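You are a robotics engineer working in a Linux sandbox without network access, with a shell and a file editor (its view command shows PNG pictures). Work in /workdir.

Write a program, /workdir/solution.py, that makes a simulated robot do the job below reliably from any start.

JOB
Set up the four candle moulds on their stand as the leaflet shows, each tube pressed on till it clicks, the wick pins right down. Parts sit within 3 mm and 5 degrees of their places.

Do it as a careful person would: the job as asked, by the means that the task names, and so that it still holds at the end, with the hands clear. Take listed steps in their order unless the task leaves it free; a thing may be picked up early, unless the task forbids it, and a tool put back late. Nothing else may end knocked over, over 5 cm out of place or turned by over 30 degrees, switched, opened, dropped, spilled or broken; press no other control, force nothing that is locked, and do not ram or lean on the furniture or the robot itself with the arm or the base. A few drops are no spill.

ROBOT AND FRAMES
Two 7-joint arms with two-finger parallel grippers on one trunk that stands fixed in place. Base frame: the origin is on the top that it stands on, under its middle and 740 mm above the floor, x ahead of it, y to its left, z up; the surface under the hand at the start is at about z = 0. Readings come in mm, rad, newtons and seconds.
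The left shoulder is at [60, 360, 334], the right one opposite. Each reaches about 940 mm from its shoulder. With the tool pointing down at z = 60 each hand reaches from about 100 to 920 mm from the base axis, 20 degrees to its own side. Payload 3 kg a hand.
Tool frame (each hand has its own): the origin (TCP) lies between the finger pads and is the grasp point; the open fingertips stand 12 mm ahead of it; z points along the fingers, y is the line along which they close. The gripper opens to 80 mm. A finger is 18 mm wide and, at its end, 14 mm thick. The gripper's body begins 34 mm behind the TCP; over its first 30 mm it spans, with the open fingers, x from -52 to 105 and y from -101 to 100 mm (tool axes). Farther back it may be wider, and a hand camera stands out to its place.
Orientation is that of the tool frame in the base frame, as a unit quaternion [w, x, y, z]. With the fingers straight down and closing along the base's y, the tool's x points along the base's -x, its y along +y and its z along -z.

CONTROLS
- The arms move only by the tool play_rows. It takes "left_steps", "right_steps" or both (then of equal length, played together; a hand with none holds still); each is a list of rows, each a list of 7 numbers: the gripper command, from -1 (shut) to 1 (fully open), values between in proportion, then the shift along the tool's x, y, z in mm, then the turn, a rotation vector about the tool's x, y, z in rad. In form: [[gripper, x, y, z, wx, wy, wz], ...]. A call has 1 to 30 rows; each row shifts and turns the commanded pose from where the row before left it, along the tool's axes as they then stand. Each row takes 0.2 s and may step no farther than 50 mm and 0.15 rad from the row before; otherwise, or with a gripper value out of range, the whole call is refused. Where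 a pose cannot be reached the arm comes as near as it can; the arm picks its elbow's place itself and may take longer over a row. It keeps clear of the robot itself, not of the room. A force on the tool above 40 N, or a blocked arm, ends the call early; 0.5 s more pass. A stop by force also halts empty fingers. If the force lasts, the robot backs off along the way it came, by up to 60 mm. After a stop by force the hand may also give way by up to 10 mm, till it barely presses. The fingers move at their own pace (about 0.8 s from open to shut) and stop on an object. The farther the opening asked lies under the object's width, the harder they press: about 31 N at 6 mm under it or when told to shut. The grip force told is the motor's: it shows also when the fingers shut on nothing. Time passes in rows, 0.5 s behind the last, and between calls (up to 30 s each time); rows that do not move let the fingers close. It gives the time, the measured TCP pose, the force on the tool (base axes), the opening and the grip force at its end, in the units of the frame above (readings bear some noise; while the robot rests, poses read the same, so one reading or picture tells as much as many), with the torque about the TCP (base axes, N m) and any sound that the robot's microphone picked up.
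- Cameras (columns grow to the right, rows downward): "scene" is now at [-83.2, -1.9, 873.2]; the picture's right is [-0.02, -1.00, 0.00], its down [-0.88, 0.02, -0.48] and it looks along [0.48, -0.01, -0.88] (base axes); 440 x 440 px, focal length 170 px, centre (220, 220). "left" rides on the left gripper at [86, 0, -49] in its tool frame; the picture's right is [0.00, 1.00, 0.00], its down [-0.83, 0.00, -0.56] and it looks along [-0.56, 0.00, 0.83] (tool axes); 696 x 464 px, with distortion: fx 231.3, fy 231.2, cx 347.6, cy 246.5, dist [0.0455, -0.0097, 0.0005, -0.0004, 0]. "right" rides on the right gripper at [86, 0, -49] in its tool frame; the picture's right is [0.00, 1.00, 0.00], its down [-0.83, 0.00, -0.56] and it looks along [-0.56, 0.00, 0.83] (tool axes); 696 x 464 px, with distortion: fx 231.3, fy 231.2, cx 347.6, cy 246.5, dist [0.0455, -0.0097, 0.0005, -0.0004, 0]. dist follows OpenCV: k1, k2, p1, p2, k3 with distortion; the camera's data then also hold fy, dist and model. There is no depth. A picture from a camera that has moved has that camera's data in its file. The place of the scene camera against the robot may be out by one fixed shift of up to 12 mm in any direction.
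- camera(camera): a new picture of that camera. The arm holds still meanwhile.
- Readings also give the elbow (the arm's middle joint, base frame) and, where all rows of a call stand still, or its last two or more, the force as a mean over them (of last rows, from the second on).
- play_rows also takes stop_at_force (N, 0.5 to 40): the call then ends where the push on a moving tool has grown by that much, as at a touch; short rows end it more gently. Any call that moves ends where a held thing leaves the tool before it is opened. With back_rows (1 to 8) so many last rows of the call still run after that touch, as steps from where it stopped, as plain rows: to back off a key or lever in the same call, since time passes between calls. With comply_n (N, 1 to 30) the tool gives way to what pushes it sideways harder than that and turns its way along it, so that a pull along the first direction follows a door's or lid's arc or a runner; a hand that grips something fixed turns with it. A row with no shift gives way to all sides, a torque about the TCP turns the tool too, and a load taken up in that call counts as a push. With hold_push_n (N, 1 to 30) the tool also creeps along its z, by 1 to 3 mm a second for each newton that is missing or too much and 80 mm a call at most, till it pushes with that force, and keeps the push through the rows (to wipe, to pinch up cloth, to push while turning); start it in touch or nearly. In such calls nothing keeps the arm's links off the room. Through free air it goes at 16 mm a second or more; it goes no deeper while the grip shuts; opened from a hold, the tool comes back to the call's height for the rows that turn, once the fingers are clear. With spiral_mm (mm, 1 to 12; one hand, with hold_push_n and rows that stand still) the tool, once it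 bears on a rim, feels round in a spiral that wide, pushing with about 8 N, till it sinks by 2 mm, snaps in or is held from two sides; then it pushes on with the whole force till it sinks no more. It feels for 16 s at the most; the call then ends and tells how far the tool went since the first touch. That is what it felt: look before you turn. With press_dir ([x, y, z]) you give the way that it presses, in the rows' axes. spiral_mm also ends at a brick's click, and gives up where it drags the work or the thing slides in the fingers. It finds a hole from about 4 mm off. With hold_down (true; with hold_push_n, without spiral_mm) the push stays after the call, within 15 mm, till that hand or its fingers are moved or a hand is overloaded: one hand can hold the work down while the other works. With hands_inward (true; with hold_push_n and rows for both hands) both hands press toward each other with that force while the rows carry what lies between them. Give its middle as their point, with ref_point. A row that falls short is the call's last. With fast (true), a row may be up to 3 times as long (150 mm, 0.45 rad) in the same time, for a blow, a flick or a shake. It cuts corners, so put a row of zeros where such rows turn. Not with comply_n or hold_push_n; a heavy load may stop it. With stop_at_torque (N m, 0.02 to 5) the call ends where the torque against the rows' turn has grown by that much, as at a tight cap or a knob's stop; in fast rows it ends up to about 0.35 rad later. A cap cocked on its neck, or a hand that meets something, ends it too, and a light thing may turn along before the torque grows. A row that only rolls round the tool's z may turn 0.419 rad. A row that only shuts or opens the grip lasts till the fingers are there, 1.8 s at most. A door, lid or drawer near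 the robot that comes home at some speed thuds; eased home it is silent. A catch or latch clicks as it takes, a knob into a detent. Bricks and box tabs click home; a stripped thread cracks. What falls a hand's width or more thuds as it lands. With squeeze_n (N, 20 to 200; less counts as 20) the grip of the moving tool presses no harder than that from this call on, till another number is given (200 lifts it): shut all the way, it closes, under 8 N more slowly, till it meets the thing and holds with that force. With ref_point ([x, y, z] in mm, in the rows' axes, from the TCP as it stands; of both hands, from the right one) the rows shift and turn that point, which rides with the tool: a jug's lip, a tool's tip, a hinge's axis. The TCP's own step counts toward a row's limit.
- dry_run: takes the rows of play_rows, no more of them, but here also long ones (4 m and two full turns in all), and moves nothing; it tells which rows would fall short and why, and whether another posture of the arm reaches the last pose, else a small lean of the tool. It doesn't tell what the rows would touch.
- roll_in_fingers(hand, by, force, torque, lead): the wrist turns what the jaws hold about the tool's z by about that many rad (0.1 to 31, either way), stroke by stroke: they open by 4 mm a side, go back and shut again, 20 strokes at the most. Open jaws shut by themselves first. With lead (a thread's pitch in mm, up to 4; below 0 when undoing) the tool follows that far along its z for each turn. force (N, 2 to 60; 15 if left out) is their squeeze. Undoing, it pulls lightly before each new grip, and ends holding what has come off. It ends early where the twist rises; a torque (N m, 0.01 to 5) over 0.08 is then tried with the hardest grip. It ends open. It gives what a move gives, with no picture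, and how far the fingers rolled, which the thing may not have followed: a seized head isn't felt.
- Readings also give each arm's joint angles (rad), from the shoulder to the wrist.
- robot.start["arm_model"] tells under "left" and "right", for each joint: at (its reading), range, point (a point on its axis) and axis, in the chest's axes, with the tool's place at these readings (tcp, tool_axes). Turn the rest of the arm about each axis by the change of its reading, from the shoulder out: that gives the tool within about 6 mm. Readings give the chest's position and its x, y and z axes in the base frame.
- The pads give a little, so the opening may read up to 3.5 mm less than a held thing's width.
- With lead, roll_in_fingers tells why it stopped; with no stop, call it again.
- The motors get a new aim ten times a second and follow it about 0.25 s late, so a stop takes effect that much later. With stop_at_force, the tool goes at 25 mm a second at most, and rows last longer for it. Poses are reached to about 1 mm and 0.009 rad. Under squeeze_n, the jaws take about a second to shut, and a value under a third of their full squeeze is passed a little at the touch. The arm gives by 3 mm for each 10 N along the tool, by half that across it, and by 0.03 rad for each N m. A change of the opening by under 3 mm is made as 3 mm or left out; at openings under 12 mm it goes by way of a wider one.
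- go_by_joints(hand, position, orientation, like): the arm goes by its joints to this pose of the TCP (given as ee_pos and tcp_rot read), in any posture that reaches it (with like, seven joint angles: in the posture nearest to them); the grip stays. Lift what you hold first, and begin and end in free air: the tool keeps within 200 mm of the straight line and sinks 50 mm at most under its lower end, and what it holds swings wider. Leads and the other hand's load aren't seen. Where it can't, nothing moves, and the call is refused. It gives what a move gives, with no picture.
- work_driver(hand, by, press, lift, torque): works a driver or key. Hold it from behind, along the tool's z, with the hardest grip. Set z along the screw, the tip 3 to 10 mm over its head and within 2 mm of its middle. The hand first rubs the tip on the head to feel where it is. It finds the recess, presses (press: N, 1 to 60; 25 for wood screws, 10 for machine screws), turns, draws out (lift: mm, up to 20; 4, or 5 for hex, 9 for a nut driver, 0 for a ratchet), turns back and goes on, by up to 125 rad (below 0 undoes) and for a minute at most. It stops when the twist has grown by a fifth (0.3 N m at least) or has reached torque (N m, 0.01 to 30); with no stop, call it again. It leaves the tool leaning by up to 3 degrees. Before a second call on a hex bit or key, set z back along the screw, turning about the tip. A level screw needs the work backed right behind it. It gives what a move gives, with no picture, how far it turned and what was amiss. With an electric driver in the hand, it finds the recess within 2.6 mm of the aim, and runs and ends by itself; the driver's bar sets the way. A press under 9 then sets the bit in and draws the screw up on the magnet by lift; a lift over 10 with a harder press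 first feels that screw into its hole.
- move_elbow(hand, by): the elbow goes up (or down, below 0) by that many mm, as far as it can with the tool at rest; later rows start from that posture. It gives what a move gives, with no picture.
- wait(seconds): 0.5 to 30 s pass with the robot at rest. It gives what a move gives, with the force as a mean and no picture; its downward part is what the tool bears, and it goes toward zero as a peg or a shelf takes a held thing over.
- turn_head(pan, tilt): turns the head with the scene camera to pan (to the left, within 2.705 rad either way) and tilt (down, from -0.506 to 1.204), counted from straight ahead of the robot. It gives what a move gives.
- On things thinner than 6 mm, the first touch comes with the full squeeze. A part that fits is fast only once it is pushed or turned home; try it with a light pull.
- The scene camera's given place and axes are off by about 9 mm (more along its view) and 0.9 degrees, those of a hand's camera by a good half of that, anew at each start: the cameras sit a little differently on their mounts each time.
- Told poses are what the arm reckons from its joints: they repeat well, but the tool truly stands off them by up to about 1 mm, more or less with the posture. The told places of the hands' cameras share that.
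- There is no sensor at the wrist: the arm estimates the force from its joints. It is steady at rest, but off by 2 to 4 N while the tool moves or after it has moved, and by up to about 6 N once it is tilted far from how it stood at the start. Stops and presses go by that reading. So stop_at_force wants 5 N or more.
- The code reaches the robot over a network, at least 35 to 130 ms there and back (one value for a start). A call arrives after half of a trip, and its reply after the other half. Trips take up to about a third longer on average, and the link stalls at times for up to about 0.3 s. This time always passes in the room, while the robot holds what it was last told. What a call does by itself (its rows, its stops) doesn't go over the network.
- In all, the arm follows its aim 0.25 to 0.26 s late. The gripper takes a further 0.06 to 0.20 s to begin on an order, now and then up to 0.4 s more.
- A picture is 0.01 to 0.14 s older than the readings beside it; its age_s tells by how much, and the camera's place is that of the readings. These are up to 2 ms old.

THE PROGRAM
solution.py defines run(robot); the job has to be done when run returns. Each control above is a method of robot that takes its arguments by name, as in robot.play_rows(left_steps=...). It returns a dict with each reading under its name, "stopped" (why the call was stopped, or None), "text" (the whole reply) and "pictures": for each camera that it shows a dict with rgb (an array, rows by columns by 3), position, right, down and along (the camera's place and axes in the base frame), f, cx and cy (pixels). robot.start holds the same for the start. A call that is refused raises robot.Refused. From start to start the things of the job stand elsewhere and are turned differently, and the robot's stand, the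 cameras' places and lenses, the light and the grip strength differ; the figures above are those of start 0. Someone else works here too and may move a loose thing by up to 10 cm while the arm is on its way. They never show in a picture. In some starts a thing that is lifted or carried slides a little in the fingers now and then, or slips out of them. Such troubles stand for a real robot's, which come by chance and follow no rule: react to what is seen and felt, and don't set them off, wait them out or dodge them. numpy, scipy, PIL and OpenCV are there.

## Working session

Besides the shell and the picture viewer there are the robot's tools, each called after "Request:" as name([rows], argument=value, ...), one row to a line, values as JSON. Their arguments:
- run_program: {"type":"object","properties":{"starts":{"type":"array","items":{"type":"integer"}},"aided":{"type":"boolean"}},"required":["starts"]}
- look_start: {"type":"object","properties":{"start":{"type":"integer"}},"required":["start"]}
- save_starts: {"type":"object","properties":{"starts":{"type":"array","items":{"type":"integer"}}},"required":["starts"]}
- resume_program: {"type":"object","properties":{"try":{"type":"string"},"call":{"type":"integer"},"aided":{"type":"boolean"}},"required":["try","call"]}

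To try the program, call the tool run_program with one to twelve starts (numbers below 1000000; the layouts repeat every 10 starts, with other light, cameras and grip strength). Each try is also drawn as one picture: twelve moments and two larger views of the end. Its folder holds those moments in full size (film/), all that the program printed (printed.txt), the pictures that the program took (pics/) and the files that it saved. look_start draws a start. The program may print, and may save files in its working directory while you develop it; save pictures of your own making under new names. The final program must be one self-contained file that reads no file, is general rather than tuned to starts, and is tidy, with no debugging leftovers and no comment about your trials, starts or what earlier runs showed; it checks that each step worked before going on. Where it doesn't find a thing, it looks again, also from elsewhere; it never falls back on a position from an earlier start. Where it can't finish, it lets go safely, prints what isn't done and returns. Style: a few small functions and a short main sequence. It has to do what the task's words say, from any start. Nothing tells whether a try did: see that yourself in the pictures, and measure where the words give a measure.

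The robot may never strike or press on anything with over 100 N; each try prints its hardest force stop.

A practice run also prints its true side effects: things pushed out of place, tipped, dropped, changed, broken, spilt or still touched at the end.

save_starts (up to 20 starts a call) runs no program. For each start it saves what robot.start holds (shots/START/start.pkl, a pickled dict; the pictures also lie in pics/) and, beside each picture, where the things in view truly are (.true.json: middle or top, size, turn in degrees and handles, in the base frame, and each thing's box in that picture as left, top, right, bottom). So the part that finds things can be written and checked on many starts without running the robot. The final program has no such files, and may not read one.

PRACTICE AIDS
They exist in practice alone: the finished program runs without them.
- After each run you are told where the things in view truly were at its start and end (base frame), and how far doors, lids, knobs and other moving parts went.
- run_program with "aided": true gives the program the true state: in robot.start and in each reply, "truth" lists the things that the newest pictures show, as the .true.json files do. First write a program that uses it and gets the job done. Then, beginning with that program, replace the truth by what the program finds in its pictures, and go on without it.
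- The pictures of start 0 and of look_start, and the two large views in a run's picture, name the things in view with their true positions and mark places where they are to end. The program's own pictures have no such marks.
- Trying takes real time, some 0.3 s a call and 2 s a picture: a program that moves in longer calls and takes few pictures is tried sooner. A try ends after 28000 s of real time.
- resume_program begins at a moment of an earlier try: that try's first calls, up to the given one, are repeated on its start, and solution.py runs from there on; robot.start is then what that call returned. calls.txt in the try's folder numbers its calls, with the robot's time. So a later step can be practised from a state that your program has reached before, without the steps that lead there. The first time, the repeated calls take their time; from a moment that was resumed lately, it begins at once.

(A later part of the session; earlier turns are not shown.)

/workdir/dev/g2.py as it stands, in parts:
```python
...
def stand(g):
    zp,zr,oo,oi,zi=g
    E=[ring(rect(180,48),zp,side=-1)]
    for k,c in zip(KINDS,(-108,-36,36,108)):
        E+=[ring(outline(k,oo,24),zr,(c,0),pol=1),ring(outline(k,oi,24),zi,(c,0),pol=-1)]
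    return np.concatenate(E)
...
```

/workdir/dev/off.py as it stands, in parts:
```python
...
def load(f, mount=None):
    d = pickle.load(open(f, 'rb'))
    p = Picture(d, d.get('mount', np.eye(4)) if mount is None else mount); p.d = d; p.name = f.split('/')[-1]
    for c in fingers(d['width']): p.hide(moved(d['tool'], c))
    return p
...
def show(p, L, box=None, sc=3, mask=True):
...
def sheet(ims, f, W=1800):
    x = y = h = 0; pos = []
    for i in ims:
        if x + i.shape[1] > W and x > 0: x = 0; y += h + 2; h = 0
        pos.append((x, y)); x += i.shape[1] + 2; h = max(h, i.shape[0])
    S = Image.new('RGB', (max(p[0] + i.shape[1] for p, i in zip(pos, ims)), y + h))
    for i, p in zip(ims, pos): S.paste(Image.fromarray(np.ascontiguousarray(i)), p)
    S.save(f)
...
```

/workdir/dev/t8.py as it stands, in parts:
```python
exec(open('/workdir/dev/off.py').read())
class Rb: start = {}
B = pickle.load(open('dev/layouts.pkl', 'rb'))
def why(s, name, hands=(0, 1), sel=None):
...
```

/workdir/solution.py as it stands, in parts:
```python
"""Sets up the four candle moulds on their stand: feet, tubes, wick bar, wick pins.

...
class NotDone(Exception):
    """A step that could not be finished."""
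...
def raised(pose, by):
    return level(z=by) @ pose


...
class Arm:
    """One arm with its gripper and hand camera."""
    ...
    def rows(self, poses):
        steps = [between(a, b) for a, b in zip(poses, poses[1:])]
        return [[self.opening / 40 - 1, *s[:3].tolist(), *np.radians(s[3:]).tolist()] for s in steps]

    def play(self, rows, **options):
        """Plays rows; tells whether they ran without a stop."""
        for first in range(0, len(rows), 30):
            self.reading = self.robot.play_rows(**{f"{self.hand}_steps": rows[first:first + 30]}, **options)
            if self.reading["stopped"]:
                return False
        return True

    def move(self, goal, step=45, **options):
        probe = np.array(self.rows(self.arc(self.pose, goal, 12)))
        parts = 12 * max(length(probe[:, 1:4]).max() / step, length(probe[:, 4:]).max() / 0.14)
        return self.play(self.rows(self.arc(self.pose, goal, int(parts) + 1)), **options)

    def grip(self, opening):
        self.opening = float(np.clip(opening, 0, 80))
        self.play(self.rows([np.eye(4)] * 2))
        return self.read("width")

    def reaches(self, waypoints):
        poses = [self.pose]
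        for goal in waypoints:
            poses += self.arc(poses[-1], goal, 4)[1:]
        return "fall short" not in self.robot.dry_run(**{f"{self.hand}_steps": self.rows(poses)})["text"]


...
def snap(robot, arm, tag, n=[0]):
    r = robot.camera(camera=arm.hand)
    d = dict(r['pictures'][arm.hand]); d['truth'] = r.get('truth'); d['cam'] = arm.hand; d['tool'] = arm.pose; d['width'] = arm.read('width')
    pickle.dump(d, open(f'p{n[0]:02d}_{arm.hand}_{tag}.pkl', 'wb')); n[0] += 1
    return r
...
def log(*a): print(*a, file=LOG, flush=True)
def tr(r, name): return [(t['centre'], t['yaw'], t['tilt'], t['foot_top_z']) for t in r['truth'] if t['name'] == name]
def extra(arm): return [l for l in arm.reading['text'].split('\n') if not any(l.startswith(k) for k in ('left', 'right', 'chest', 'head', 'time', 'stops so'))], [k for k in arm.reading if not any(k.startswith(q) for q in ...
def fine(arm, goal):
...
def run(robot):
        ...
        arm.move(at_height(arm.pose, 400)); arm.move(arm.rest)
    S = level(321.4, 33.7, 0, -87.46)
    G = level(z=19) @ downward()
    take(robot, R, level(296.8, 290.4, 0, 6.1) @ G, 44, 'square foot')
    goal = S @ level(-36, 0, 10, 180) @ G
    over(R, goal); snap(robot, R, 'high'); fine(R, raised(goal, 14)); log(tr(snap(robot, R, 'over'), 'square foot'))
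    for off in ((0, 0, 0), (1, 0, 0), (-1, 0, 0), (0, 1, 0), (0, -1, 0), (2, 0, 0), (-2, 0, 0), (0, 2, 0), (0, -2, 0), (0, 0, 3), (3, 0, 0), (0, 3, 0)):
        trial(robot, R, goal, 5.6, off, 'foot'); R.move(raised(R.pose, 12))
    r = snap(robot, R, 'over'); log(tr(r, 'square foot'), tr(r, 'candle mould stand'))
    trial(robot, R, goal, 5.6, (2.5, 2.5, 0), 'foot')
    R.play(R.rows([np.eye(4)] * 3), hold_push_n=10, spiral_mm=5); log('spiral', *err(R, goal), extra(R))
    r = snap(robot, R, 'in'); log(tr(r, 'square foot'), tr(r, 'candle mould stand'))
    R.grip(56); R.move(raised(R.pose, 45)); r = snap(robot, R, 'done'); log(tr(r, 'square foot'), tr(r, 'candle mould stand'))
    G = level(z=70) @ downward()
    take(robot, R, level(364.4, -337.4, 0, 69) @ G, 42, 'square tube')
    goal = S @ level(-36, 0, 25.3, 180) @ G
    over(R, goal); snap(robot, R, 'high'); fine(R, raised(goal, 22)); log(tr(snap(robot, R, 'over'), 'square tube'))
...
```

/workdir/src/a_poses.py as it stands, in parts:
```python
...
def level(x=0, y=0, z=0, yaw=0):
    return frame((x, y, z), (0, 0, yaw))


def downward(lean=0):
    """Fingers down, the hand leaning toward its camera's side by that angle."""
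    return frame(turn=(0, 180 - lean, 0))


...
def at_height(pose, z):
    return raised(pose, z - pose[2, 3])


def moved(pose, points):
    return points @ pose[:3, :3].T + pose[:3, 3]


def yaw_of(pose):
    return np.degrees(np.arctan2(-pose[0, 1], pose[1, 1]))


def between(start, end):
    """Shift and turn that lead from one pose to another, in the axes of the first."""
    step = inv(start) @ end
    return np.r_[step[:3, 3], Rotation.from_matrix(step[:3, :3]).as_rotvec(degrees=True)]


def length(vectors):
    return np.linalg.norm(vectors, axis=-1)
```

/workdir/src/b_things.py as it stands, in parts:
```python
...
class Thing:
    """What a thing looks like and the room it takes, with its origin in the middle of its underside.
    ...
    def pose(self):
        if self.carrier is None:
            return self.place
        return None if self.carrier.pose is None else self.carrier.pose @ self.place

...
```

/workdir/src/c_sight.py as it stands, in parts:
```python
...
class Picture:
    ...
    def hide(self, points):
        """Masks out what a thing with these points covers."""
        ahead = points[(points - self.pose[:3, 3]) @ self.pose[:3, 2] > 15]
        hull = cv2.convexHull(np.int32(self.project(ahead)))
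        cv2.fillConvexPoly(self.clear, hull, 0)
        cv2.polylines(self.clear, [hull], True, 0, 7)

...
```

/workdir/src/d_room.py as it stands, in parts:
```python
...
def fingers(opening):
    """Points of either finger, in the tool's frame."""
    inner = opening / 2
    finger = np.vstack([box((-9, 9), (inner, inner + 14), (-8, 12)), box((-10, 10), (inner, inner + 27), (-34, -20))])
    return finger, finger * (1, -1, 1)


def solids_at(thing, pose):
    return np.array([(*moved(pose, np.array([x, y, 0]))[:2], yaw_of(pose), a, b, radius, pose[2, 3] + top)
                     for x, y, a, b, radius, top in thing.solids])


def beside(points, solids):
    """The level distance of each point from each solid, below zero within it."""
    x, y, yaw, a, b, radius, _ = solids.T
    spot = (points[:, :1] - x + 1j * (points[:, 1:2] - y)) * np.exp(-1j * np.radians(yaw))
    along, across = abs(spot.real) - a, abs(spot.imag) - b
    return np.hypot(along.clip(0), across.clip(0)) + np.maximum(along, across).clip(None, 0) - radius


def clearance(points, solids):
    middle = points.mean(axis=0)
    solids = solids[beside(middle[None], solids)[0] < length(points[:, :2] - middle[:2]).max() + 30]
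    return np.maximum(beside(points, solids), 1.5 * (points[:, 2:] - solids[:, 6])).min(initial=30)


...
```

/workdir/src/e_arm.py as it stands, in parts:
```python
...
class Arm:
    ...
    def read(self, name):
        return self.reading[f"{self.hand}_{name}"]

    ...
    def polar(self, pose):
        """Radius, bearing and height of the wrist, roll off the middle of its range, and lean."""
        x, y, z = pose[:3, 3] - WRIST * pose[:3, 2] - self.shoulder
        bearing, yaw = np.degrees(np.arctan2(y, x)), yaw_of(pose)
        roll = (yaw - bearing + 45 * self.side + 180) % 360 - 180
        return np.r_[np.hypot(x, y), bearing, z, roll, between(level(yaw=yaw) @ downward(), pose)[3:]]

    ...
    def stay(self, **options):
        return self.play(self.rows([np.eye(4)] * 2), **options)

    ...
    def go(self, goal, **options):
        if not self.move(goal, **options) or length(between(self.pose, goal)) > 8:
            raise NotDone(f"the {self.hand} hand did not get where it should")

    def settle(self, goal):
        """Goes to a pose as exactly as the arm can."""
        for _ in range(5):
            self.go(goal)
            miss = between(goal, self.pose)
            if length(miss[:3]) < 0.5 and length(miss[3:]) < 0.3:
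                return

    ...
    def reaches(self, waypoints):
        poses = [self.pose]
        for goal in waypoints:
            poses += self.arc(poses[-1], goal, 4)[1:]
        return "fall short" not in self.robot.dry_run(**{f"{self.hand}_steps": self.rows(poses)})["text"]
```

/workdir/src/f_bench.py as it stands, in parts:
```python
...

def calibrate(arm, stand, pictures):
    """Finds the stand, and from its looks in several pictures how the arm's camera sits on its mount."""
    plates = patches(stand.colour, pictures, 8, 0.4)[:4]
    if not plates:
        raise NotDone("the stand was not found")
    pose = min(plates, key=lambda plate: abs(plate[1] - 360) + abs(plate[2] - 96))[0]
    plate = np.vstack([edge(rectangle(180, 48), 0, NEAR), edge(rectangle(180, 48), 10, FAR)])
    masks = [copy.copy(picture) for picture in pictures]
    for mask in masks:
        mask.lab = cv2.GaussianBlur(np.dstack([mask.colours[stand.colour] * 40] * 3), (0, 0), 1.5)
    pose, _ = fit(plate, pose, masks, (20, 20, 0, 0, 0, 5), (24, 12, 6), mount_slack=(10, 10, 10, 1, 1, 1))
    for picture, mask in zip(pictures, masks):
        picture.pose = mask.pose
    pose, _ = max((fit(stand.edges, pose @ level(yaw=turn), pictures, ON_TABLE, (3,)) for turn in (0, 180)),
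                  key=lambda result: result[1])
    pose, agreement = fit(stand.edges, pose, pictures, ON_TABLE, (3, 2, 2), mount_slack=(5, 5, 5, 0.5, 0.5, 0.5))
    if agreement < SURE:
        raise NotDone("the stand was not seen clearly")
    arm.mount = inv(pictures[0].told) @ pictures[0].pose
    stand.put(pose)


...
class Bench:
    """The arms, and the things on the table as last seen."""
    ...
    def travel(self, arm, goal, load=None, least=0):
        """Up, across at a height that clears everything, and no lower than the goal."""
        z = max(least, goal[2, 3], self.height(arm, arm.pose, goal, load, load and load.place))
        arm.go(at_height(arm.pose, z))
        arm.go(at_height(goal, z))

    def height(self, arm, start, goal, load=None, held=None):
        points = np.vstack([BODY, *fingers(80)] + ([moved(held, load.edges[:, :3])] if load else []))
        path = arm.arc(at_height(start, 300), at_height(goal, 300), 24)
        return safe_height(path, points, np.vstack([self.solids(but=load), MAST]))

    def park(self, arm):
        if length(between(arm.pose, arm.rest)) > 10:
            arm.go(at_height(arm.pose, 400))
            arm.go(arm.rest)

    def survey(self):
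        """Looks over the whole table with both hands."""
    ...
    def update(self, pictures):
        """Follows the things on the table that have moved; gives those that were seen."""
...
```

```bash
cd /workdir; cat > src/g_plan.py <<'E'
# ---------------------------------------------------------------- choosing a grasp

PLAY = 14            # how much wider than a part the fingers open
Way = namedtuple("Way", "cost grasp start goal aside")


class Grasp:
    """One arm's hold on a part: the tool's pose on it, the part's width there, and what speaks against it."""

    def __init__(self, arm, part, yaw, shift, lean):
        tip = moved(downward(lean), fingers(0)[0])[:, 2].min()
        self.arm, self.part = arm, part
        self.tool = level(shift, 0, TIPS[part.kind] - tip, yaw) @ downward(lean)
        self.width = np.ptp(part.edges[:, :3] @ self.tool[:3, 1])
        self.cost = 0.3 * abs(lean) + 0.0025 * shift ** 2 + min(abs(yaw), 20)

    def postures(self, pose, solids):
        """The best few of the part's like poses in which the hand has room: cost, wrist roll and pose."""
        found = []
        for like in (pose @ level(yaw=turn) for turn in range(0, 360, self.part.turn)):
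            tool = like @ self.tool
            ease = min(self.arm.ease(at_height(tool, z)) for z in (tool[2, 3], 125, 300))
            if ease > 0:
                body = moved(tool, BODY)
                room = min(clearance(body, np.vstack([solids, solids_at(self.part, like)])), body[:, 2].min())
                gap = clearance(moved(tool, np.vstack(fingers(self.width + PLAY))), solids)
                if room > 4 and gap > 2:
                    found.append((120 / room + 50 / gap + 200 / (ease + 10), self.arm.polar(tool)[3], like))
        return sorted(found, key=lambda posture: posture[0])[:4]


def grasps(arms, part, rough=False):
    """Rough grasps, askew on the part, will do to lay it aside."""
    askew = {60: (-15, 15), 90: (-15, 15), 180: (-15, 15, 90)}.get(part.turn, ()) if part.kind != "bar" else ()
    shifts = range(-160, 161, 20) if part.kind == "bar" else (0,)
    return [Grasp(arm, part, *numbers) for arm in arms
            for numbers in itertools.product((0, *askew) if rough else (0,), shifts, range(-30, 31, 10))]


def holds(candidates, pose, solids):
    return {grasp: postures for grasp in candidates if (postures := grasp.postures(pose, solids))}


def ways(takes, goal, solids, aside=False):
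    """The ways from some holds to a goal in one grasp, the best first."""
    found = [Way(grasp.cost + take + give + 0.02 * abs(new_roll - roll), grasp, start, end, aside)
             for grasp, gives in holds(takes, goal, solids).items()
             for (take, roll, start), (give, new_roll, end) in itertools.product(takes[grasp], gives)]
    return sorted(found, key=lambda way: way.cost)


def detours(bench, part, solids, later):
    """Ways to free spots on the table from which the part can go to its seat later."""
    takes = holds(grasps(bench.arms, part, rough=True), part.pose, solids)
    finals = holds(grasps(bench.arms, part), bench.stand.pose @ part.seat, later)
    spots = [level(x, y, 0, yaw) for x in range(120, 540, 40) for y in range(-440, 441, 40)
             for yaw in range(0, part.turn, 45)]
    found = []
    for spot in sorted(spots, key=lambda spot: length(spot[:2, 3] - part.pose[:2, 3])):
        if takes and len(found) < 30 and beside(moved(spot, part.edges[:, :3]), solids).min() > 20:
            onward = ways(finals, spot, later)
            if onward:
                found += [way._replace(cost=way.cost + onward[0].cost) for way in ways(takes, spot, solids, True)[:2]]
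    return found


def options(bench, part, coming=()):
    """The ways to a part's seat, or aside if that is hard, given that some parts are to be set before it."""
    solids = np.vstack([bench.solids(but=part), FIXED])
    later = np.vstack([solids, *(solids_at(other, bench.stand.pose @ other.seat) for other in coming)])
    found = ways(holds(grasps(bench.arms, part), part.pose, later), bench.stand.pose @ part.seat, later)
    if not found or found[0].cost > 50:
        found += detours(bench, part, solids, later)
    return sorted(found, key=lambda way: way.cost)


def first_possible(bench, candidates):
    """The first way whose paths are clear and within its arm's reach."""
    for way in candidates[:25]:
        arm, part, tool = way.grasp.arm, way.grasp.part, way.grasp.tool
        take, give = way.start @ tool, way.goal @ tool
        empty = max(200, bench.height(arm, arm.pose, take))
        loaded = max(give[2, 3] + DEPTHS[part.kind] + 10, bench.height(arm, take, give, part, inv(tool)))
        if max(empty, loaded) < 450:
            bench.park(*(other for other in bench.arms if other is not arm))
            if arm.reaches([at_height(arm.pose, empty), at_height(take, empty), take,
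                            at_height(take, loaded), at_height(give, loaded), give]):
                return way
    return None


E
cat > dev/t6.py <<'E'
exec(open('/workdir/dev/off.py').read())
class Rb: start = {}
B = pickle.load(open('dev/layouts.pkl', 'rb'))
def desc(w):
    G = w.grasp; g = between(downward(), level(yaw=-yaw_of(G.tool)) @ G.tool)
    return f'{G.part.name[:3]}{G.part.kind[0]} {G.arm.hand[0]} {w.cost:.0f} l{-g[4]:.0f}' + (f' s{G.tool[0,3]:.0f}' if G.part.kind == 'bar' else '') + (f' ASIDE y{yaw_of(G.tool):.0f} {w.goal[:2,3]} {yaw_of(w.goal):.0f}' if w.aside else '')
def best(b, part, coming=()):
    W = options(b, part, coming)
    for w in W[:25]:
        G = w.grasp
        if b.height(G.arm, w.start @ G.tool, w.goal @ G.tool, part, inv(G.tool)) < 450 and b.height(G.arm, G.arm.rest, w.start @ G.tool) < 450: return w
for s in map(int, sys.argv[1:]):
    b = Bench(Rb); t0 = time.time()
    for t in b.things[:-4]: t.put(B[s][t.name])
    out = []
    for part in b.feet + [None] + [b.bar]:
        if part is None:
            w = best(b, b.bar, b.tubes)
            if w and w.aside: out.append(desc(w)); b.bar.put(w.goal)
            for t in b.tubes: t.put(b.stand.pose @ t.seat, b.stand)
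            continue
        for _ in range(3):
            w = best(b, part); out.append(desc(w) if w else f'**{part.name} none**')
            if not w or not w.aside: break
            part.put(w.goal)
        part.put(b.stand.pose @ part.seat, b.stand)
    print(s, ' | '.join(out), round(time.time() - t0))
E
export OMP_NUM_THREADS=1 OPENBLAS_NUM_THREADS=1; python dev/t6.py 0 1 2 3 4 > /tmp/a & python dev/t6.py 5 6 7 8 9 > /tmp/b; wait; cat /tmp/a /tmp/b
```

```text
0 rouf l 37 l-10 | squf r 41 l10 | hexf l 26 l-20 | ovaf l 47 l20 | wicb r 34 l-0 s0 ASIDE y-0 [160. 120.] 90 | wicb r 16 l-0 s0 13
1 rouf l 33 l-10 | squf r 19 l-0 | hexf l 25 l-10 | ovaf r 85 l10 ASIDE y-0 [440. -40.] -0 | ovaf l 49 l20 | wicb r 26 l-0 s40 3
2 rouf r 28 l10 | squf r 20 l-0 | hexf l 26 l-10 | ovaf r 93 l-0 ASIDE y-15 [ 440. -120.] 45 | ovaf l 55 l20 | wicb r 21 l-0 s40 5
3 rouf r 26 l10 | squf r 54 l-0 ASIDE y-15 [240. 240.] 90 | squf r 20 l-0 | hexf l 32 l-0 | ovaf r 71 l-0 ASIDE y-0 [320. 240.] -135 | ovaf l 51 l20 | wicb l 43 l-0 s40 ASIDE y-0 [ 160. -120.] -90 | wicb l 17 l-0 s0 14
4 rouf r 27 l-10 | squf r 25 l10 | hexf l 31 l10 | ovaf r 100 l20 ASIDE y90 [320. 400.] -0 | ovaf l 49 l20 | wicb r 62 l-0 s80 ASIDE y-0 [160.  80.] 90 | wicb r 24 l-0 s0 14
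5 rouf r 28 l10 | squf r 33 l-0 | hexf l 29 l-20 | ovaf r 100 l20 ASIDE y90 [400.  40.] -45 | ovaf l 47 l20 | wicb r 68 l-0 s-60 ASIDE y-0 [200. 280.] -135 | wicb r 31 l-0 s60 10
6 rouf r 29 l10 | squf r 19 l-0 | hexf r 28 l-0 | ovaf r 57 l20 | wicb r 89 l-0 s120 ASIDE y-0 [200. 240.] 45 | wicb r 28 l-0 s60 9
7 rouf r 45 l-20 | squf r 44 l-30 | hexf l 30 l-0 | ovaf r 88 l20 ASIDE y-0 [320. 400.] 45 | ovaf l 51 l20 | wicb r 28 l-0 s60 4
8 rouf r 27 l10 | squf r 20 l-0 | hexf l 30 l-0 | ovaf r 96 l10 ASIDE y90 [400. 160.] 45 | ovaf l 47 l20 | wicb r 32 l-0 s60 3
9 rouf r 26 l10 | squf r 20 l-0 | hexf l 21 l-10 | ovaf r 71 l-0 ASIDE y-0 [360. 280.] -135 | ovaf l 48 l20 | wicb l 34 l-0 s80 3
```

```bash
cd /workdir; cat > src/h_moves.py <<'E'
# ---------------------------------------------------------------- handling

HOVER = 40           # the height over a grasp from which the hand takes its last look
TOUCH = 8            # N


def flat(pose, z=0):
    return level(*pose[:2, 3], z, yaw_of(pose))


def locate(bench, thing, picture):
    """Takes a close look at the stand, or at a thing on the table."""
    if thing not in bench.update([picture]):
        raise NotDone(f"the {thing.name} was not seen")
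    slack = (3, 3, 1, 0.15, 0.15, 1) if thing is bench.stand else ON_TABLE
    thing.put(fit(thing.edges, flat(thing.pose), [picture], slack, (5, 3, 2))[0])


def take(bench, way):
    """Picks a part up, unless things have moved since the way was planned."""
    arm, part, tool = way.grasp.arm, way.grasp.part, way.grasp.tool
    planned, like = bench.solids(), inv(part.pose) @ way.start
    arm.grip(way.grasp.width + PLAY)
    bench.travel(arm, way.start @ tool, least=200 + TIPS[part.kind] // 2)
    for height in (HOVER, 0):
        locate(bench, part.carrier or part, arm.snap())
        if length((bench.solids() - planned)[:, :2]).max() > 6:
            return False
        arm.settle(raised(part.pose @ like @ tool, HOVER))
    arm.go(part.pose @ like @ tool, stop_at_force=10)
    arm.settle(part.pose @ like @ tool)
    if not 0.7 * way.grasp.width < arm.grip(0) < way.grasp.width + 4:
        raise NotDone(f"the {part.name} was not gripped")
    part.put(arm.pose @ inv(tool), arm)
    arm.go(raised(arm.pose, 20), step=10)
    return True


def weigh_up(part, picture):
    """Sees how a part sits in the fingers."""
    pose, agreement = fit(part.edges, part.pose, [picture], (2, 1, 2, 0.5, 2, 1.5), (8, 4, 2, 2), inv(part.place))
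    part.put(pose, part.carrier)
    picture.hide(moved(pose, part.edges[:, :3]))


def aim(bench, part, like):
    """The tool's pose at which the part in its fingers is in its seat."""
    picture = part.carrier.snap()
    weigh_up(part, picture)
    if part.kind == "pin":
        bar = fit(bench.bar.edges, bench.bar.pose, [picture], (2, 2, 1, 0.15, 0.15, 0.5), (5, 3, 2))[0]
        seat = bar @ inv(bench.bar.seat) @ part.seat
    else:
        locate(bench, bench.stand, picture)
        seat = bench.stand.pose @ part.seat
    return flat(seat, seat[2, 3]) @ like @ inv(part.place)


def lower(arm, goal):
    """Goes down till it touches; tells how far above the goal that is."""
    arm.move(raised(goal, -5), step=5, stop_at_force=TOUCH)
    return arm.pose[2, 3] - goal[2, 3]


def push(arm, force, **options):
    arm.stay(hold_push_n=force, press_dir=(-arm.pose[2, :3]).tolist(), **options)


def press(arm, goal):
    for _ in range(16):
        arm.play(arm.rows([arm.pose, raised(arm.pose, -1)]))
        if arm.read("force")[2] > 32:
            break
    arm.play(arm.rows([arm.pose, raised(arm.pose, 9)]))


def insert(bench, way):
    """Carries the part in hand to the stand and lets it down into its seat."""
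    arm, part = way.grasp.arm, way.grasp.part
    depth, like = DEPTHS[part.kind], inv(bench.stand.pose @ part.seat) @ way.goal
    goal = way.goal @ inv(part.place)
    beside_stand = level(*bench.stand.pose[:2, 1] * 90 * (part.kind == "bar"))
    bench.travel(arm, beside_stand @ raised(goal, depth + 20), part)
    goal = aim(bench, part, like)
    for _ in range(3):
        arm.settle(beside_stand @ raised(goal, depth + 12))
        goal = aim(bench, part, like)
        arm.go(raised(goal, depth + 12))
        arm.settle(raised(goal, depth + 4))
        if lower(arm, goal) > depth - 2:
            push(arm, TOUCH, spiral_mm=4)
        if arm.pose[2, 3] - goal[2, 3] < depth - 2:
            return goal
        arm.go(raised(arm.pose, 15))
    raise NotDone(f"the {part.name} did not go in")


def release(way):
    arm, part = way.grasp.arm, way.grasp.part
    pose = part.pose
    arm.grip(way.grasp.width + PLAY)
    part.put(flat(pose))
    arm.go(raised(arm.pose, HOVER + 10))


def set_down(bench, way, pose):
    arm, part = way.grasp.arm, way.grasp.part
    bench.travel(arm, raised(pose @ inv(part.place), 20), part)
    weigh_up(part, arm.snap())
    arm.go(raised(pose @ inv(part.place), 15))
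    lower(arm, pose @ inv(part.place))
    release(way)


def seated(bench, part, picture):
    """Whether the part shows in its seat."""
    seat = bench.stand.pose @ part.seat
    pose, agreement = fit(part.edges[part.edges[:, 2] > 5], seat, [picture], (1, 1, 3, 2, 2, 2), (6, 3, 2))
    return True


def carry_out(bench, way):
    arm, part = way.grasp.arm, way.grasp.part
    if not take(bench, way):
        return
    if way.aside:
        set_down(bench, way, way.goal)
        return
    goal = insert(bench, way)
    if part.kind == "tube":
        press(arm, goal)
    release(way)
    picture = arm.snap()
    locate(bench, bench.stand, picture)
    if seated(bench, part, picture):
        part.put(bench.stand.pose @ part.seat, bench.stand)


E
cat > src/z_main.py <<'E'
# ---------------------------------------------------------------- the job

def recover(bench):
    for arm in bench.arms:
        for part in bench.things:
            if part.carrier is arm:
                raise NotDone(f"the {part.name} is in hand")
        arm.grip(arm.read("width") + 10)
    bench.survey()


def work(bench, parts, finished, coming=()):
    """Moves the parts, one at a time and in any order, till none is left to do."""
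    for _ in range(3 * len(parts) + 3):
        left = [part for part in parts if not finished(part)]
        if not left:
            return
        try:
            way = next(filter(None, (first_possible(bench, options(bench, part, coming)) for part in left)), None)
            if way is None:
                raise NotDone(f"there is no way to move the {left[0].name}")
            if coming and not way.aside:
                return
            carry_out(bench, way)
        except NotDone as trouble:
            print(f"Looking again: {trouble}.")
            recover(bench)
    raise NotDone("too many tries")


def run(robot):
    bench = Bench(robot)
    try:
        bench.survey()
        done = lambda part: part.carrier is bench.stand
        work(bench, bench.feet, done)
        work(bench, [bench.bar], done, coming=bench.tubes)
        for parts in (bench.tubes, [bench.bar], bench.pins):
            work(bench, parts, done)
    except NotDone as trouble:
        print(f"Not done: {trouble}.")
E
cat > dev/trace.py <<'E'


# ---- development tracer
import pickle, sys, functools, traceback, time
np.set_printoptions(precision=1, suppress=True, linewidth=200)
LOG = open('log.txt', 'w'); T = dict(t=0, depth=0, n=0, truth=None, calls=0, bench=None)
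def log(*a): print(f"{T['t']:6.1f} #{T['calls']:<4d}" + ' ' * T['depth'], *a, file=LOG, flush=True)
def brief(x):
    if isinstance(x, Thing): return x.name
    if isinstance(x, Arm): return x.hand
    if isinstance(x, Way):
        G = x.grasp; g = between(downward(), level(yaw=-yaw_of(G.tool)) @ G.tool)
        return f'<{G.part.name} {G.arm.hand} cost {x.cost:.0f} lean {-g[4]:.0f} shift {G.tool[0,3]:.0f} askew {yaw_of(G.tool):.0f} {brief(x.start @ G.tool)} -> {brief(x.goal @ G.tool)}{" ASIDE" * x.aside}>'
    if isinstance(x, np.ndarray) and x.shape == (4, 4): return f'{x[:3, 3]}@{yaw_of(x):.1f}'
    if isinstance(x, (float, np.floating)): return f'{x:.2f}'
    if isinstance(x, (tuple, list)): return '(' + ', '.join(brief(v) for v in x[:6]) + ')'
    if isinstance(x, (Bench, Picture)): return ''
    return str(x)[:60]
def traced(f, args=True, skip=False):
    @functools.wraps(f)
    def g(*a, **k):
        if not skip: log(f.__name__, *(map(brief, a) if args else ()))
        T['depth'] += 1
        try: r = f(*a, **k)
        except Exception as e:
            T['depth'] -= 1
            if not getattr(e, 'told', 0): log('RAISED in', f.__name__, repr(e)); e.told = 1
            raise
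        T['depth'] -= 1
        if r is not None: log(f.__name__, *(map(brief, a) if skip and args else ()), '=>', brief(r))
        return r
    return g
class Spy:
    def __init__(self, robot): self.robot, self.start, self.Refused = robot, robot.start, robot.Refused
    def __getattr__(self, name):
        def call(*a, **k):
            r = getattr(self.robot, name)(*a, **k); T['calls'] += 1; T['t'] = r.get('time_s', T['t'])
            if name == 'camera': T['shot'] = r['pictures'][k['camera']]; T['truth'] = r.get('truth')
            odd = [l for l in r['text'].split('\n') if l and not l.startswith(('left', 'right', 'chest', 'head', 'time', 'stops so'))]
            if name == 'dry_run':
                if 'fall short' in r['text']: log('DRY', r['text'][:330].replace('\n', ' | '))
            elif name != 'camera' and (odd or T.get('loud')):
                h = 'left' if 'left_steps' in k else 'right'
                log('~', r[h + '_ee_pos'], r[h + '_force'], r[h + '_width'], [o.replace('(the readings are from after the stop); the commanded pose is now the measured one', '') for o in odd], [q for q in r if 'sound' in q or 'hear' in q])
            return r
        return call
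_snap = Arm.snap
def snap(self):
    p = _snap(self); d = dict(T['shot']); b = T['bench']
    d.update(truth=T['truth'], cam=self.hand, tool=self.pose, width=self.read('width'), mount=self.mount, poses={t.name: t.pose for t in b.things}, carriers={t.name: brief(t.carrier) for t in b.things})
    tag = sys._getframe(1).f_code.co_name; pickle.dump(d, open(f"p{T['n']:03d}_{self.hand}_{tag}.pkl", 'wb')); log('snap', T['n'], tag, brief(self.pose)); T['n'] += 1
    return p
Arm.snap = snap
_fit = fit
def fit(edges, pose, pictures, slack, reaches, *a, **k):
    r = _fit(edges, pose, pictures, slack, reaches, *a, **k); f = sys._getframe(1); who = f.f_code.co_name
    if who not in ('match', 'calibrate', '<genexpr>'):
        th = f.f_locals.get('thing') or f.f_locals.get('part'); name = th.name.replace('stand', 'candle mould stand') if th else ''
        tr = [(t['centre'], t['yaw'], t['tilt'], t['foot_top_z'][0]) for t in T['truth'] or [] if t['name'] == name or (name.endswith('pin') and t['name'] == 'wick pin' and length(np.array(t['centre'][:2]) - r[0][:2, 3]) < 15)]
        log('fit', who, name, 'change', between(pose, r[0]), f'agree {r[1]:.2f}', brief(r[0]), *tr)
    return r
_init = Bench.__init__
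def init(self, robot): _init(self, robot); T['bench'] = self
Bench.__init__ = init
_put = Thing.put
def put(self, pose, carrier=None):
    if sys._getframe(1).f_code.co_name == 'update' and self.pose is not None: log('MOVED', self.name, brief(self.pose), '->', brief(pose))
    _put(self, pose, carrier)
Thing.put = put
_press = press
def press(*a):
    T['loud'] = 1
    try: return _press(*a)
    finally: T['loud'] = 0
for name in ('carry_out', 'recover'): globals()[name] = traced(globals()[name])
for name in ('take', 'lower', 'seated'): globals()[name] = traced(globals()[name], False, True)
Arm.grip = traced(Arm.grip, skip=True)
Bench.survey = traced(Bench.survey)
_run = run
def run(robot):
    try: _run(Spy(robot))
    except Exception: log(traceback.format_exc()); print(traceback.format_exc()[-600:])
    log('END', time.process_time())
E
cat > mk.sh <<'E'
#!/bin/sh
# mk.sh [extra files]: builds solution.py
cd /workdir; cat src/*.py "$@" > solution.py; python -m py_compile solution.py; wc -l solution.py
E
chmod +x mk.sh; ./mk.sh dev/trace.py; python - <<'E'
import pickle
s=pickle.load(open('/workdir/shots/0/start.pkl','rb'))
print([j['range'] for j in s['arm_model']['left']['joints']] if 'joints' in s['arm_model']['left'] else s['arm_model']['left'])
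E
```

```text
980 solution.py
{'at': [-0.0754, -0.52831, 0.01361, 2.5213, 0.00716, 1.14878, -0.06685], 'range': [[-2.86234, 2.86234], [-1.72788, 1.72788], [-2.86234, 2.86234], [0.10472, 3.03687], [-2.86234, 2.86234], [-0.57596, 3.12414], [-3.64774, 2.07694]], 'point': [[60.0, 360.0, 0.0], [60.0, 360.0, 0.0], [-98.8, 348.0, 273.0], [-27.7, 352.3, 314.5], [355.6, 377.3, 232.4], [355.6, 377.3, 232.4], [443.3, 383.2, 125.4]], 'axis': [[0.0, 0.0, -1.0], [-0.0754, 0.9972, 0.0], [0.5026, 0.038, -0.8637], [-0.0637, 0.9979, 0.0068], [-0.9101, -0.0609, 0.4098], [-0.0666, 0.9978, 0.0003], [0.0004, -0.0003, 1.0]], 'slides': [False, False, False, False, False, False, False], 'tcp': [443.3, 383.2, 25.4], 'tool_axes': [[-1.0, 0.0001, 0.0004], [0.0001, 1.0, 0.0003], [-0.0004, 0.0003, -1.0]]}
```

Request:
run_program(starts=[1,9], aided=true)

```text
start 1: the program ran to its end; ended at 213 s after 165 calls; force stops 0; side effects: none; picture: runs/009_start1/film.png
truly, at the start (base frame, mm): candle mould stand middle [301.0, 39.0, 70.0], turned -98.0 degrees; round foot middle [363.0, 272.0, 13.0], turned -105.0 degrees; hexagonal foot middle [352.0, 385.0, 13.0], turned -109.0 degrees; wick pin middle [471.0, 410.0, 77.0], turned -87.0 degrees; wick pin middle [473.0, 370.0, 77.0], turned -88.0 degrees; wick pin middle [475.0, 330.0, 77.0], turned -87.0 degrees; wick pin middle [477.0, 290.0, 77.0], turned -87.0 degrees; round tube middle [146.0, -242.0, 40.0], turned -71.0 degrees; square tube middle [452.0, -275.0, 40.0], turned -98.0 degrees; hexagonal tube middle [276.0, -227.0, 40.0], turned -103.0 degrees; oval tube middle [365.0, -220.0, 40.0], turned -113.0 degrees; leaflet middle [588.0, 21.0, 133.0], turned -76.0 degrees; pin block middle [473.0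, 349.0, 25.0], turned -87.0 degrees
truly, at the end (base frame, mm): candle mould stand middle [301.0, 39.0, 70.0], turned -98.0 degrees; round foot middle [316.0, 147.0, 24.0], turned -173.0 degrees; square foot middle [306.0, 75.0, 24.0], turned -98.0 degrees; hexagonal foot middle [296.0, 4.0, 24.0], turned 142.0 degrees; oval foot middle [255.0, 397.0, 13.0], turned -107.0 degrees; wick bar middle [179.0, 91.0, 7.0], turned -86.0 degrees; wick pin middle [471.0, 410.0, 77.0], turned -87.0 degrees; wick pin middle [473.0, 370.0, 77.0], turned -88.0 degrees; wick pin middle [475.0, 330.0, 77.0], turned -87.0 degrees; wick pin middle [477.0, 290.0, 77.0], turned -87.0 degrees; round tube middle [146.0, -242.0, 40.0], turned -71.0 degrees; square tube middle [452.0, -275.0, 40.0], turned -98.0 degrees; hexagonal tube middle [276.0, -227.0, 40.0], turned -103.0 degrees; oval tube middle [365.0, -220.0, 40.0], turned -113.0 degrees; pin block middle [473.0, 349.0, 25.0], turned -87.0 degrees
Looking again: the right hand did not get where it should.
Not done: the right hand did not get where it should.

start 9: the program ran to its end; ended at 128 s after 102 calls; force stops 0; side effects: none; picture: runs/009_start9/film.png
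truly, at the start (base frame, mm): candle mould stand middle [324.0, 18.0, 70.0], turned -80.0 degrees; round foot middle [467.0, 173.0, 13.0], turned -76.0 degrees; square foot middle [175.0, 228.0, 13.0], turned -66.0 degrees; hexagonal foot middle [382.0, 301.0, 13.0], turned -91.0 degrees; oval foot middle [287.0, 252.0, 13.0], turned -104.0 degrees; wick bar middle [158.0, -22.0, 7.0], turned -99.0 degrees; wick pin middle [518.0, 364.0, 77.0], turned -95.0 degrees; wick pin middle [515.0, 324.0, 77.0], turned -95.0 degrees; wick pin middle [511.0, 284.0, 77.0], turned -95.0 degrees; wick pin middle [507.0, 244.0, 77.0], turned -95.0 degrees; round tube middle [238.0, -352.0, 40.0], turned -106.0 degrees; square tube middle [350.0, -314.0, 40.0], turned -54.0 degrees; hexagonal tube middle [249.0, -223.0, 40.0], turned -64.0 degrees; oval tube middle [416.0, -216.0, 40.0], turned -79.0 degrees; leaflet middle [576.0, -138.0, 133.0], turned -95.0 degrees; pin block middle [512.0, 303.0, 25.0], turned -95.0 degrees
truly, at the end (base frame, mm): candle mould stand middle [324.0, 18.0, 70.0], turned -80.0 degrees; round foot middle [306.0, 124.0, 24.0], turned -32.0 degrees; square foot middle [174.0, 227.0, 13.0], turned -63.0 degrees; hexagonal foot middle [382.0, 301.0, 13.0], turned -91.0 degrees; oval foot middle [287.0, 252.0, 13.0], turned -104.0 degrees; wick bar middle [158.0, -22.0, 7.0], turned -99.0 degrees; wick pin middle [518.0, 364.0, 77.0], turned -95.0 degrees; wick pin middle [515.0, 324.0, 77.0], turned -95.0 degrees; wick pin middle [511.0, 284.0, 77.0], turned -95.0 degrees; wick pin middle [507.0, 244.0, 77.0], turned -95.0 degrees; round tube middle [238.0, -352.0, 40.0], turned -106.0 degrees; square tube middle [350.0, -314.0, 40.0], turned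 -54.0 degrees; hexagonal tube middle [249.0, -223.0, 40.0], turned -64.0 degrees; oval tube middle [416.0, -216.0, 40.0], turned -79.0 degrees; pin block middle [512.0, 303.0, 25.0], turned -95.0 degrees
Looking again: the right hand did not get where it should.
Not done: the square foot is in hand.
```

```bash
cd /workdir; cut -c1-240 runs/009_start1/log.txt | grep -v ' snap ' | head -90; echo; cut -c1-240 runs/009_start9/log.txt | grep -v ' snap ' | tail -22
```

```text
   0.0 #0    survey 
  58.9 #39   carry_out  <round foot left cost 33 lean -10 shift 0 askew -0 [363.6 272.4  20.4]@15.0 -> [315.8 145.6  30.4]@-52.7>
  68.6 #40     grip left 63.81 => 64.00
  72.0 #43     fit locate round foot change [0.4 0.6 0.  0.  0.  0. ] agree 0.52 [363.  272.8   0. ]@90.0 ([363.0, 272.0, 13.0], -105.0, 0, 0.0)
  76.9 #49     fit locate round foot change [-0.4 -0.3  0.   0.   0.  -0. ] agree 0.86 [363.2 272.4   0. ]@90.0 ([363.0, 272.0, 13.0], -105.0, 0, 0.0)
  89.2 #61     grip left 0 => 48.80
  90.4 #62    take => True
  94.0 #65    fit weigh_up round foot change [ 0.4 -0.2 -0.1  0.1 -0.3  0.1] agree 0.78 [315.3 144.9 155.1]@-52.6 ([315.0, 146.0, 168.0], -173.0, 1, 155.0)
  94.0 #65    fit locate candle mould stand change [-0.5 -1.   0.  -0.  -0.1  0.1] agree 0.85 [300.5  39.2   0. ]@-97.6 ([301.0, 39.0, 70.0], -98.0, 0, 0.0)
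  95.6 #67    fit weigh_up round foot change [-0.4 -0.1  0.2  0.1  0.1  0.1] agree 0.79 [314.6 146.7  27.6]@-52.4 ([315.0, 147.0, 41.0], -173.0, 0, 28.0)
  95.6 #67    fit locate candle mould stand change [-0.3  0.1  0.3  0.   0.   0. ] agree 0.66 [300.6  39.5   0.3]@-97.6 ([301.0, 39.0, 70.0], -98.0, 0, 0.0)
 102.2 #74     ~ [315.8, 146.4, 31.0] [0.2, -1.9, -1.5] 48.8 ["stopped in row 3 (left hand): the force on the tool changed by as much as was asked; the commanded pose now lies on the row's line, as far along as the tool got"] []
 102.2 #74    lower => 0.42
 103.2 #75    grip left 63.81 => 63.70
 104.2 #77    fit locate candle mould stand change [ 0.1  0.   0.6 -0.  -0.1 -0. ] agree 0.63 [300.6  39.4   0.6]@-97.6 ([301.0, 39.0, 70.0], -98.0, 0, 0.0)
 104.2 #77     fit seated round foot change [-0.4  0.5  0.9 -0.3  0.2 -0. ] agree 0.91 [315.4 146.7  11.3]@-97.6 ([316.0, 147.0, 24.0], -173.0, 0, 11.0)
 104.2 #77    seated => True
 109.3 #80   carry_out  <square foot right cost 19 lean -0 shift 0 askew -0 [256.  264.1  19. ]@85.4 -> [305.4  75.1  29.6]@82.4>
 110.4 #81     grip right 58.00 => 58.10
 117.4 #84     fit locate square foot change [-0.5  0.9  0.   0.   0.  -0.4] agree 0.83 [255.1 263.7   0. ]@85.0 ([257.0, 264.0, 13.0], -95.0, 0, 0.0)
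 122.7 #90     fit locate square foot change [ 0.2 -0.5  0.   0.   0.  -0.1] agree 0.92 [255.6 263.9   0. ]@84.9 ([257.0, 264.0, 13.0], -95.0, 0, 0.0)
 130.2 #96     grip right 0 => 43.60
 131.4 #97    take => True
 134.5 #100   fit weigh_up square foot change [ 1.4  1.1 -0.5 -0.   0.7 -0.3] agree 0.82 [304.9  76.6 155.1]@82.2 ([306.0, 75.0, 169.0], -98.0, 1, 155.0)
 134.5 #100   fit locate candle mould stand change [ 0.3  0.7 -0.6 -0.   0.  -0. ] agree 0.79 [301.3  39.   -0.6]@-97.6 ([301.0, 39.0, 70.0], -98.0, 0, 0.0)
 139.1 #106   fit weigh_up square foot change [-0.4  0.2 -0.1 -0.1 -0.1 -0.3] agree 0.82 [305.5  73.7  27. ]@82.0 ([307.0, 72.0, 41.0], -98.0, 0, 27.0)
 139.1 #106   fit locate candle mould stand change [-0.3 -0.1 -0.2 -0.   0.2  0. ] agree 0.79 [301.2  39.3  -0.2]@-97.6 ([301.0, 39.0, 70.0], -98.0, 0, 0.0)
 142.3 #109    ~ [306.9, 73.9, 32.8] [-1.2, 2.0, 0.1] 43.6 ["stopped in row 3 (right hand): the force on the tool changed by as much as was asked; the commanded pose now lies on the row's line, as far along as the tool got"] []
 142.3 #109   lower => 3.30
 143.3 #110   grip right 58.00 => 57.40
 144.5 #112   fit locate candle mould stand change [ 0.   0.2 -0.5 -0.   0.2 -0.1] agree 0.68 [301.3  39.3  -0.5]@-97.7 ([301.0, 39.0, 70.0], -98.0, 0, 0.0)
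 144.5 #112    fit seated square foot change [-1.5  1.4  0.5  0.1  1.1 -0.4] agree 1.00 [307.7  76.2  10.1]@-98.1 ([306.0, 75.0, 24.0], -98.0, 0, 11.0)
 144.5 #112   seated => True
 151.3 #115  carry_out  <hexagonal foot left cost 25 lean -10 shift 0 askew -0 [352.4 385.1  20.4]@10.7 -> [296.5   3.5  29.8]@-97.7>
 152.8 #116    grip left 60.00 => 59.70
 155.6 #119    fit locate hexagonal foot change [ 0.7  0.7  0.   0.   0.  -1.2] agree 0.48 [351.4 385.1   0. ]@129.5 ([352.0, 385.0, 13.0], -109.0, 0, 0.0)
 160.4 #125    fit locate hexagonal foot change [-0.6 -0.2  0.   0.   0.   1.2] agree 0.85 [352.  384.8   0. ]@130.7 ([352.0, 385.0, 13.0], -109.0, 0, 0.0)
 172.4 #137    grip left 0 => 45.50
 173.6 #138   take => True
 179.8 #141   fit weigh_up hexagonal foot change [ 1.5 -0.3  0.1  0.  -0.3  0.2] agree 0.98 [296.7   2.9 111.6]@-97.2 ([297.0, 4.0, 125.0], 143.0, 0, 112.0)
 179.8 #141   fit locate candle mould stand change [-0.1 -0.7  0.3 -0.  -0.1  0. ] agree 0.66 [300.7  39.5   0.3]@-97.6 ([301.0, 39.0, 70.0], -98.0, 0, 0.0)
 181.8 #144   fit weigh_up hexagonal foot change [ 0.1  0.   0.1  0.  -0.   0.1] agree 0.88 [295.9   3.5  28.2]@-97.6 ([297.0, 5.0, 41.0], 142.0, 0, 28.0)
 181.8 #144   fit locate candle mould stand change [ 0.4 -0.1  0.1 -0.  -0.2  0. ] agree 0.63 [300.5  39.1   0.1]@-97.6 ([301.0, 39.0, 70.0], -98.0, 0, 0.0)
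 188.3 #151    ~ [296.2, 4.4, 31.5] [0.9, -3.0, -1.4] 45.5 ["stopped in row 3 (left hand): the force on the tool changed by as much as was asked; the commanded pose now lies on the row's line, as far along as the tool got"] []
 188.3 #151   lower => 1.12
 189.3 #152   grip left 60.00 => 59.40
 190.3 #154   fit locate candle mould stand change [ 0.1  0.2 -0.6 -0.  -0.3 -0. ] agree 0.59 [300.7  39.   -0.6]@-97.6 ([301.0, 39.0, 70.0], -98.0, 0, 0.0)
 190.3 #154    fit seated hexagonal foot change [-0.1 -0.1  1.6  0.2 -0.3 -0.3] agree 0.83 [295.8   3.5  11.2]@-97.9 ([296.0, 4.0, 24.0], 142.0, 0, 11.0)
 190.3 #154   seated => True
 197.0 #157  carry_out  <oval foot right cost 82 lean 10 shift 0 askew -0 [255.2 398.2  20.4]@71.8 -> [440.  -40.   20.4]@-0.0 ASIDE>
 198.4 #158    grip right 53.85 => 53.50
 207.1 #161    fit locate oval foot change [-1.3  1.3  0.   0.   0.   6.5] agree 0.65 [253.6 397.4   0. ]@78.2 ([255.0, 397.0, 13.0], -107.0, 0, 0.0)
 209.6 #162   RAISED in take NotDone('the right hand did not get where it should')
 209.6 #162  recover 
 210.6 #163   grip left 69.40 => 69.60
 211.6 #164   grip right 63.50 => 63.40
 211.6 #164   survey 
 213.2 #165   RAISED in survey NotDone('the right hand did not get where it should')
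 213.2 #165  END 13.700106964

  94.0 #64    fit locate candle mould stand change [-0.3  1.   0.1 -0.4 -0.1  0. ] agree 0.84 [323.6  18.7   0.1]@-79.9 ([324.0, 18.0, 70.0], -80.0, 0, 0.0)
  97.6 #69    fit weigh_up round foot change [-0.8  0.1 -0.3 -0.4 -0.3  0.1] agree 0.67 [305.2 124.4  27.4]@145.2 ([307.0, 123.0, 41.0], -32.0, 1, 28.0)
  97.6 #69    fit locate candle mould stand change [ 0.1 -0.3  0.2 -0.4 -0.  -0.1] agree 0.70 [323.4  18.5   0.2]@-79.9 ([324.0, 18.0, 70.0], -80.0, 0, 0.0)
 104.2 #76     ~ [305.2, 124.3, 31.5] [1.4, -2.0, 1.4] 48.9 ["stopped in row 4 (right hand): the force on the tool changed by as much as was asked; the commanded pose now lies on the row's line, as far along as the tool got"] []
 104.2 #76    lower => 0.51
 105.2 #77    grip right 63.81 => 63.90
 106.2 #79    MOVED round foot [304.1 125.2   0. ]@144.8 -> [297.7 128.1   0. ]@178.0
 106.2 #79    fit locate candle mould stand change [ 0.2 -0.   0.1 -0.5 -0.  -0. ] agree 0.68 [323.4  18.3   0.1]@-80.0 ([324.0, 18.0, 70.0], -80.0, 0, 0.0)
 106.2 #79     fit seated round foot change [ 0.3  0.1  0.6  0.8 -1.4  0. ] agree 0.80 [304.7 124.4  10.7]@-79.9 ([306.0, 124.0, 24.0], -32.0, 0, 11.0)
 106.2 #79    seated => True
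 106.2 #80   carry_out  <square foot right cost 20 lean -0 shift 0 askew -0 [172.8 228.8  19. ]@114.1 -> [317.3  53.8  29.1]@100.0>
 107.7 #81     grip right 58.00 => 57.90
 110.5 #84     fit locate square foot change [ 0.6 -5.4  0.   0.   0.   0.8] agree 0.64 [177.5 231.6   0. ]@114.9 ([175.0, 228.0, 13.0], -66.0, 0, 0.0)
 115.3 #90     fit locate square foot change [-0.4  0.3  0.   0.   0.  -0. ] agree 0.74 [177.4 231.2   0. ]@114.9 ([175.0, 228.0, 13.0], -66.0, 0, 0.0)
 124.9 #99     grip right 0 => 43.50
 126.1 #100   take => True
 127.6 #101   ~ [177.3, 231.5, 166.8] [0.8, -0.5, 2.7] 2.1 ['heard: thud', 'stopped in row 3 (right hand): the held thing left the tool; the commanded pose is now the measured one'] ['heard']
 127.6 #101  RAISED in carry_out NotDone('the right hand did not get where it should')
 127.6 #101  recover 
 128.4 #102   grip left 90.10 => 80.10
 128.4 #102  RAISED in recover NotDone('the square foot is in hand')
 128.4 #102  END 11.581574156
```

```bash
cd /workdir; tail -8 runs/009_start1/calls.txt | cut -c1-420; cat > dev/see.py <<'E'
# see.py run  n:name[:m] ...   overlay of the thing as stored at snapshot m (default n+1; carried things follow the tool)
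exec(open('/workdir/dev/off.py').read())
class Rb: start = {}
TH = {t.name: t for t in Bench(Rb).things}
run = sys.argv[1]; ims = []
fits = []
if os.path.exists(f'runs/{run}/fits.pkl'):
    f = open(f'runs/{run}/fits.pkl', 'rb')
    try:
        while 1: fits.append(pickle.load(f))
    except EOFError: pass
for a in sys.argv[2:]:
    n, name, *sc = a.split(':'); n = int(n); p = load(glob.glob(f'runs/{run}/p{n:03d}_*.pkl')[0])
    L = [(E, M) for k, nm, E, M in fits if k == n and name in nm] if name != '-' else []
    if not L and name != '-':
        nx = glob.glob(f'runs/{run}/p{n+1:03d}_*.pkl'); d = pickle.load(open(nx[0], 'rb')) if nx else p.d
        L = [(TH[k].edges, M) for k, M in d['poses'].items() if name in k and M is not None]
    im = show(p, L, box=(0, 0, 696, 464) if name == '-' else None, sc=float(sc[0]) if sc else 1 if name == '-' else 4).copy()
    cv2.putText(im, a, (3, 14), 0, .5, (255, 255, 0), 1); ims.append(im)
sheet(ims, 'v/m.png')
E
ls runs/009_start9/*.pkl runs/009_start1/*.pkl | xargs -n1 basename | tr '\n' ' '; python dev/see.py 009_start9 "15:square foot" "16:square foot" 13:stand:1.5 16:-:0.9; cp v/m.png v/m1.png;  python dev/see.py 009_start1 "25:oval foot" 19:-:1.3 14:-:1.3
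```

```text
158 198.4 s play_rows
159 199.9 s play_rows
160 207.1 s play_rows
161 207.3 s camera
162 209.6 s play_rows
163 210.6 s play_rows
164 211.6 s play_rows
165 213.2 s play_rows
p000_left_survey.pkl p001_left_survey.pkl p002_left_survey.pkl p003_left_survey.pkl p004_left_survey.pkl p005_right_survey.pkl p006_right_survey.pkl p007_right_survey.pkl p008_right_survey.pkl p009_right_survey.pkl p010_left_take.pkl p011_left_take.pkl p012_left_aim.pkl p013_left_aim.pkl p014_left_carry_out.pkl p015_right_take.pkl p016_right_take.pkl p017_right_aim.pkl p018_right_aim.pkl p019_right_carry_out.pkl p020_left_take.pkl p021_left_take.pkl p022_left_aim.pkl p023_left_aim.pkl p024_left_carry_out.pkl p025_right_take.pkl p000_left_survey.pkl p001_left_survey.pkl p002_left_survey.pkl p003_left_survey.pkl p004_left_survey.pkl p005_right_survey.pkl p006_right_survey.pkl p007_right_survey.pkl p008_right_survey.pkl p009_right_survey.pkl p010_right_take.pkl p011_right_take.pkl p012_right_aim.pkl p013_right_aim.pkl p014_right_carry_out.pkl p015_right_take.pkl p016_right_take.pkl 
```

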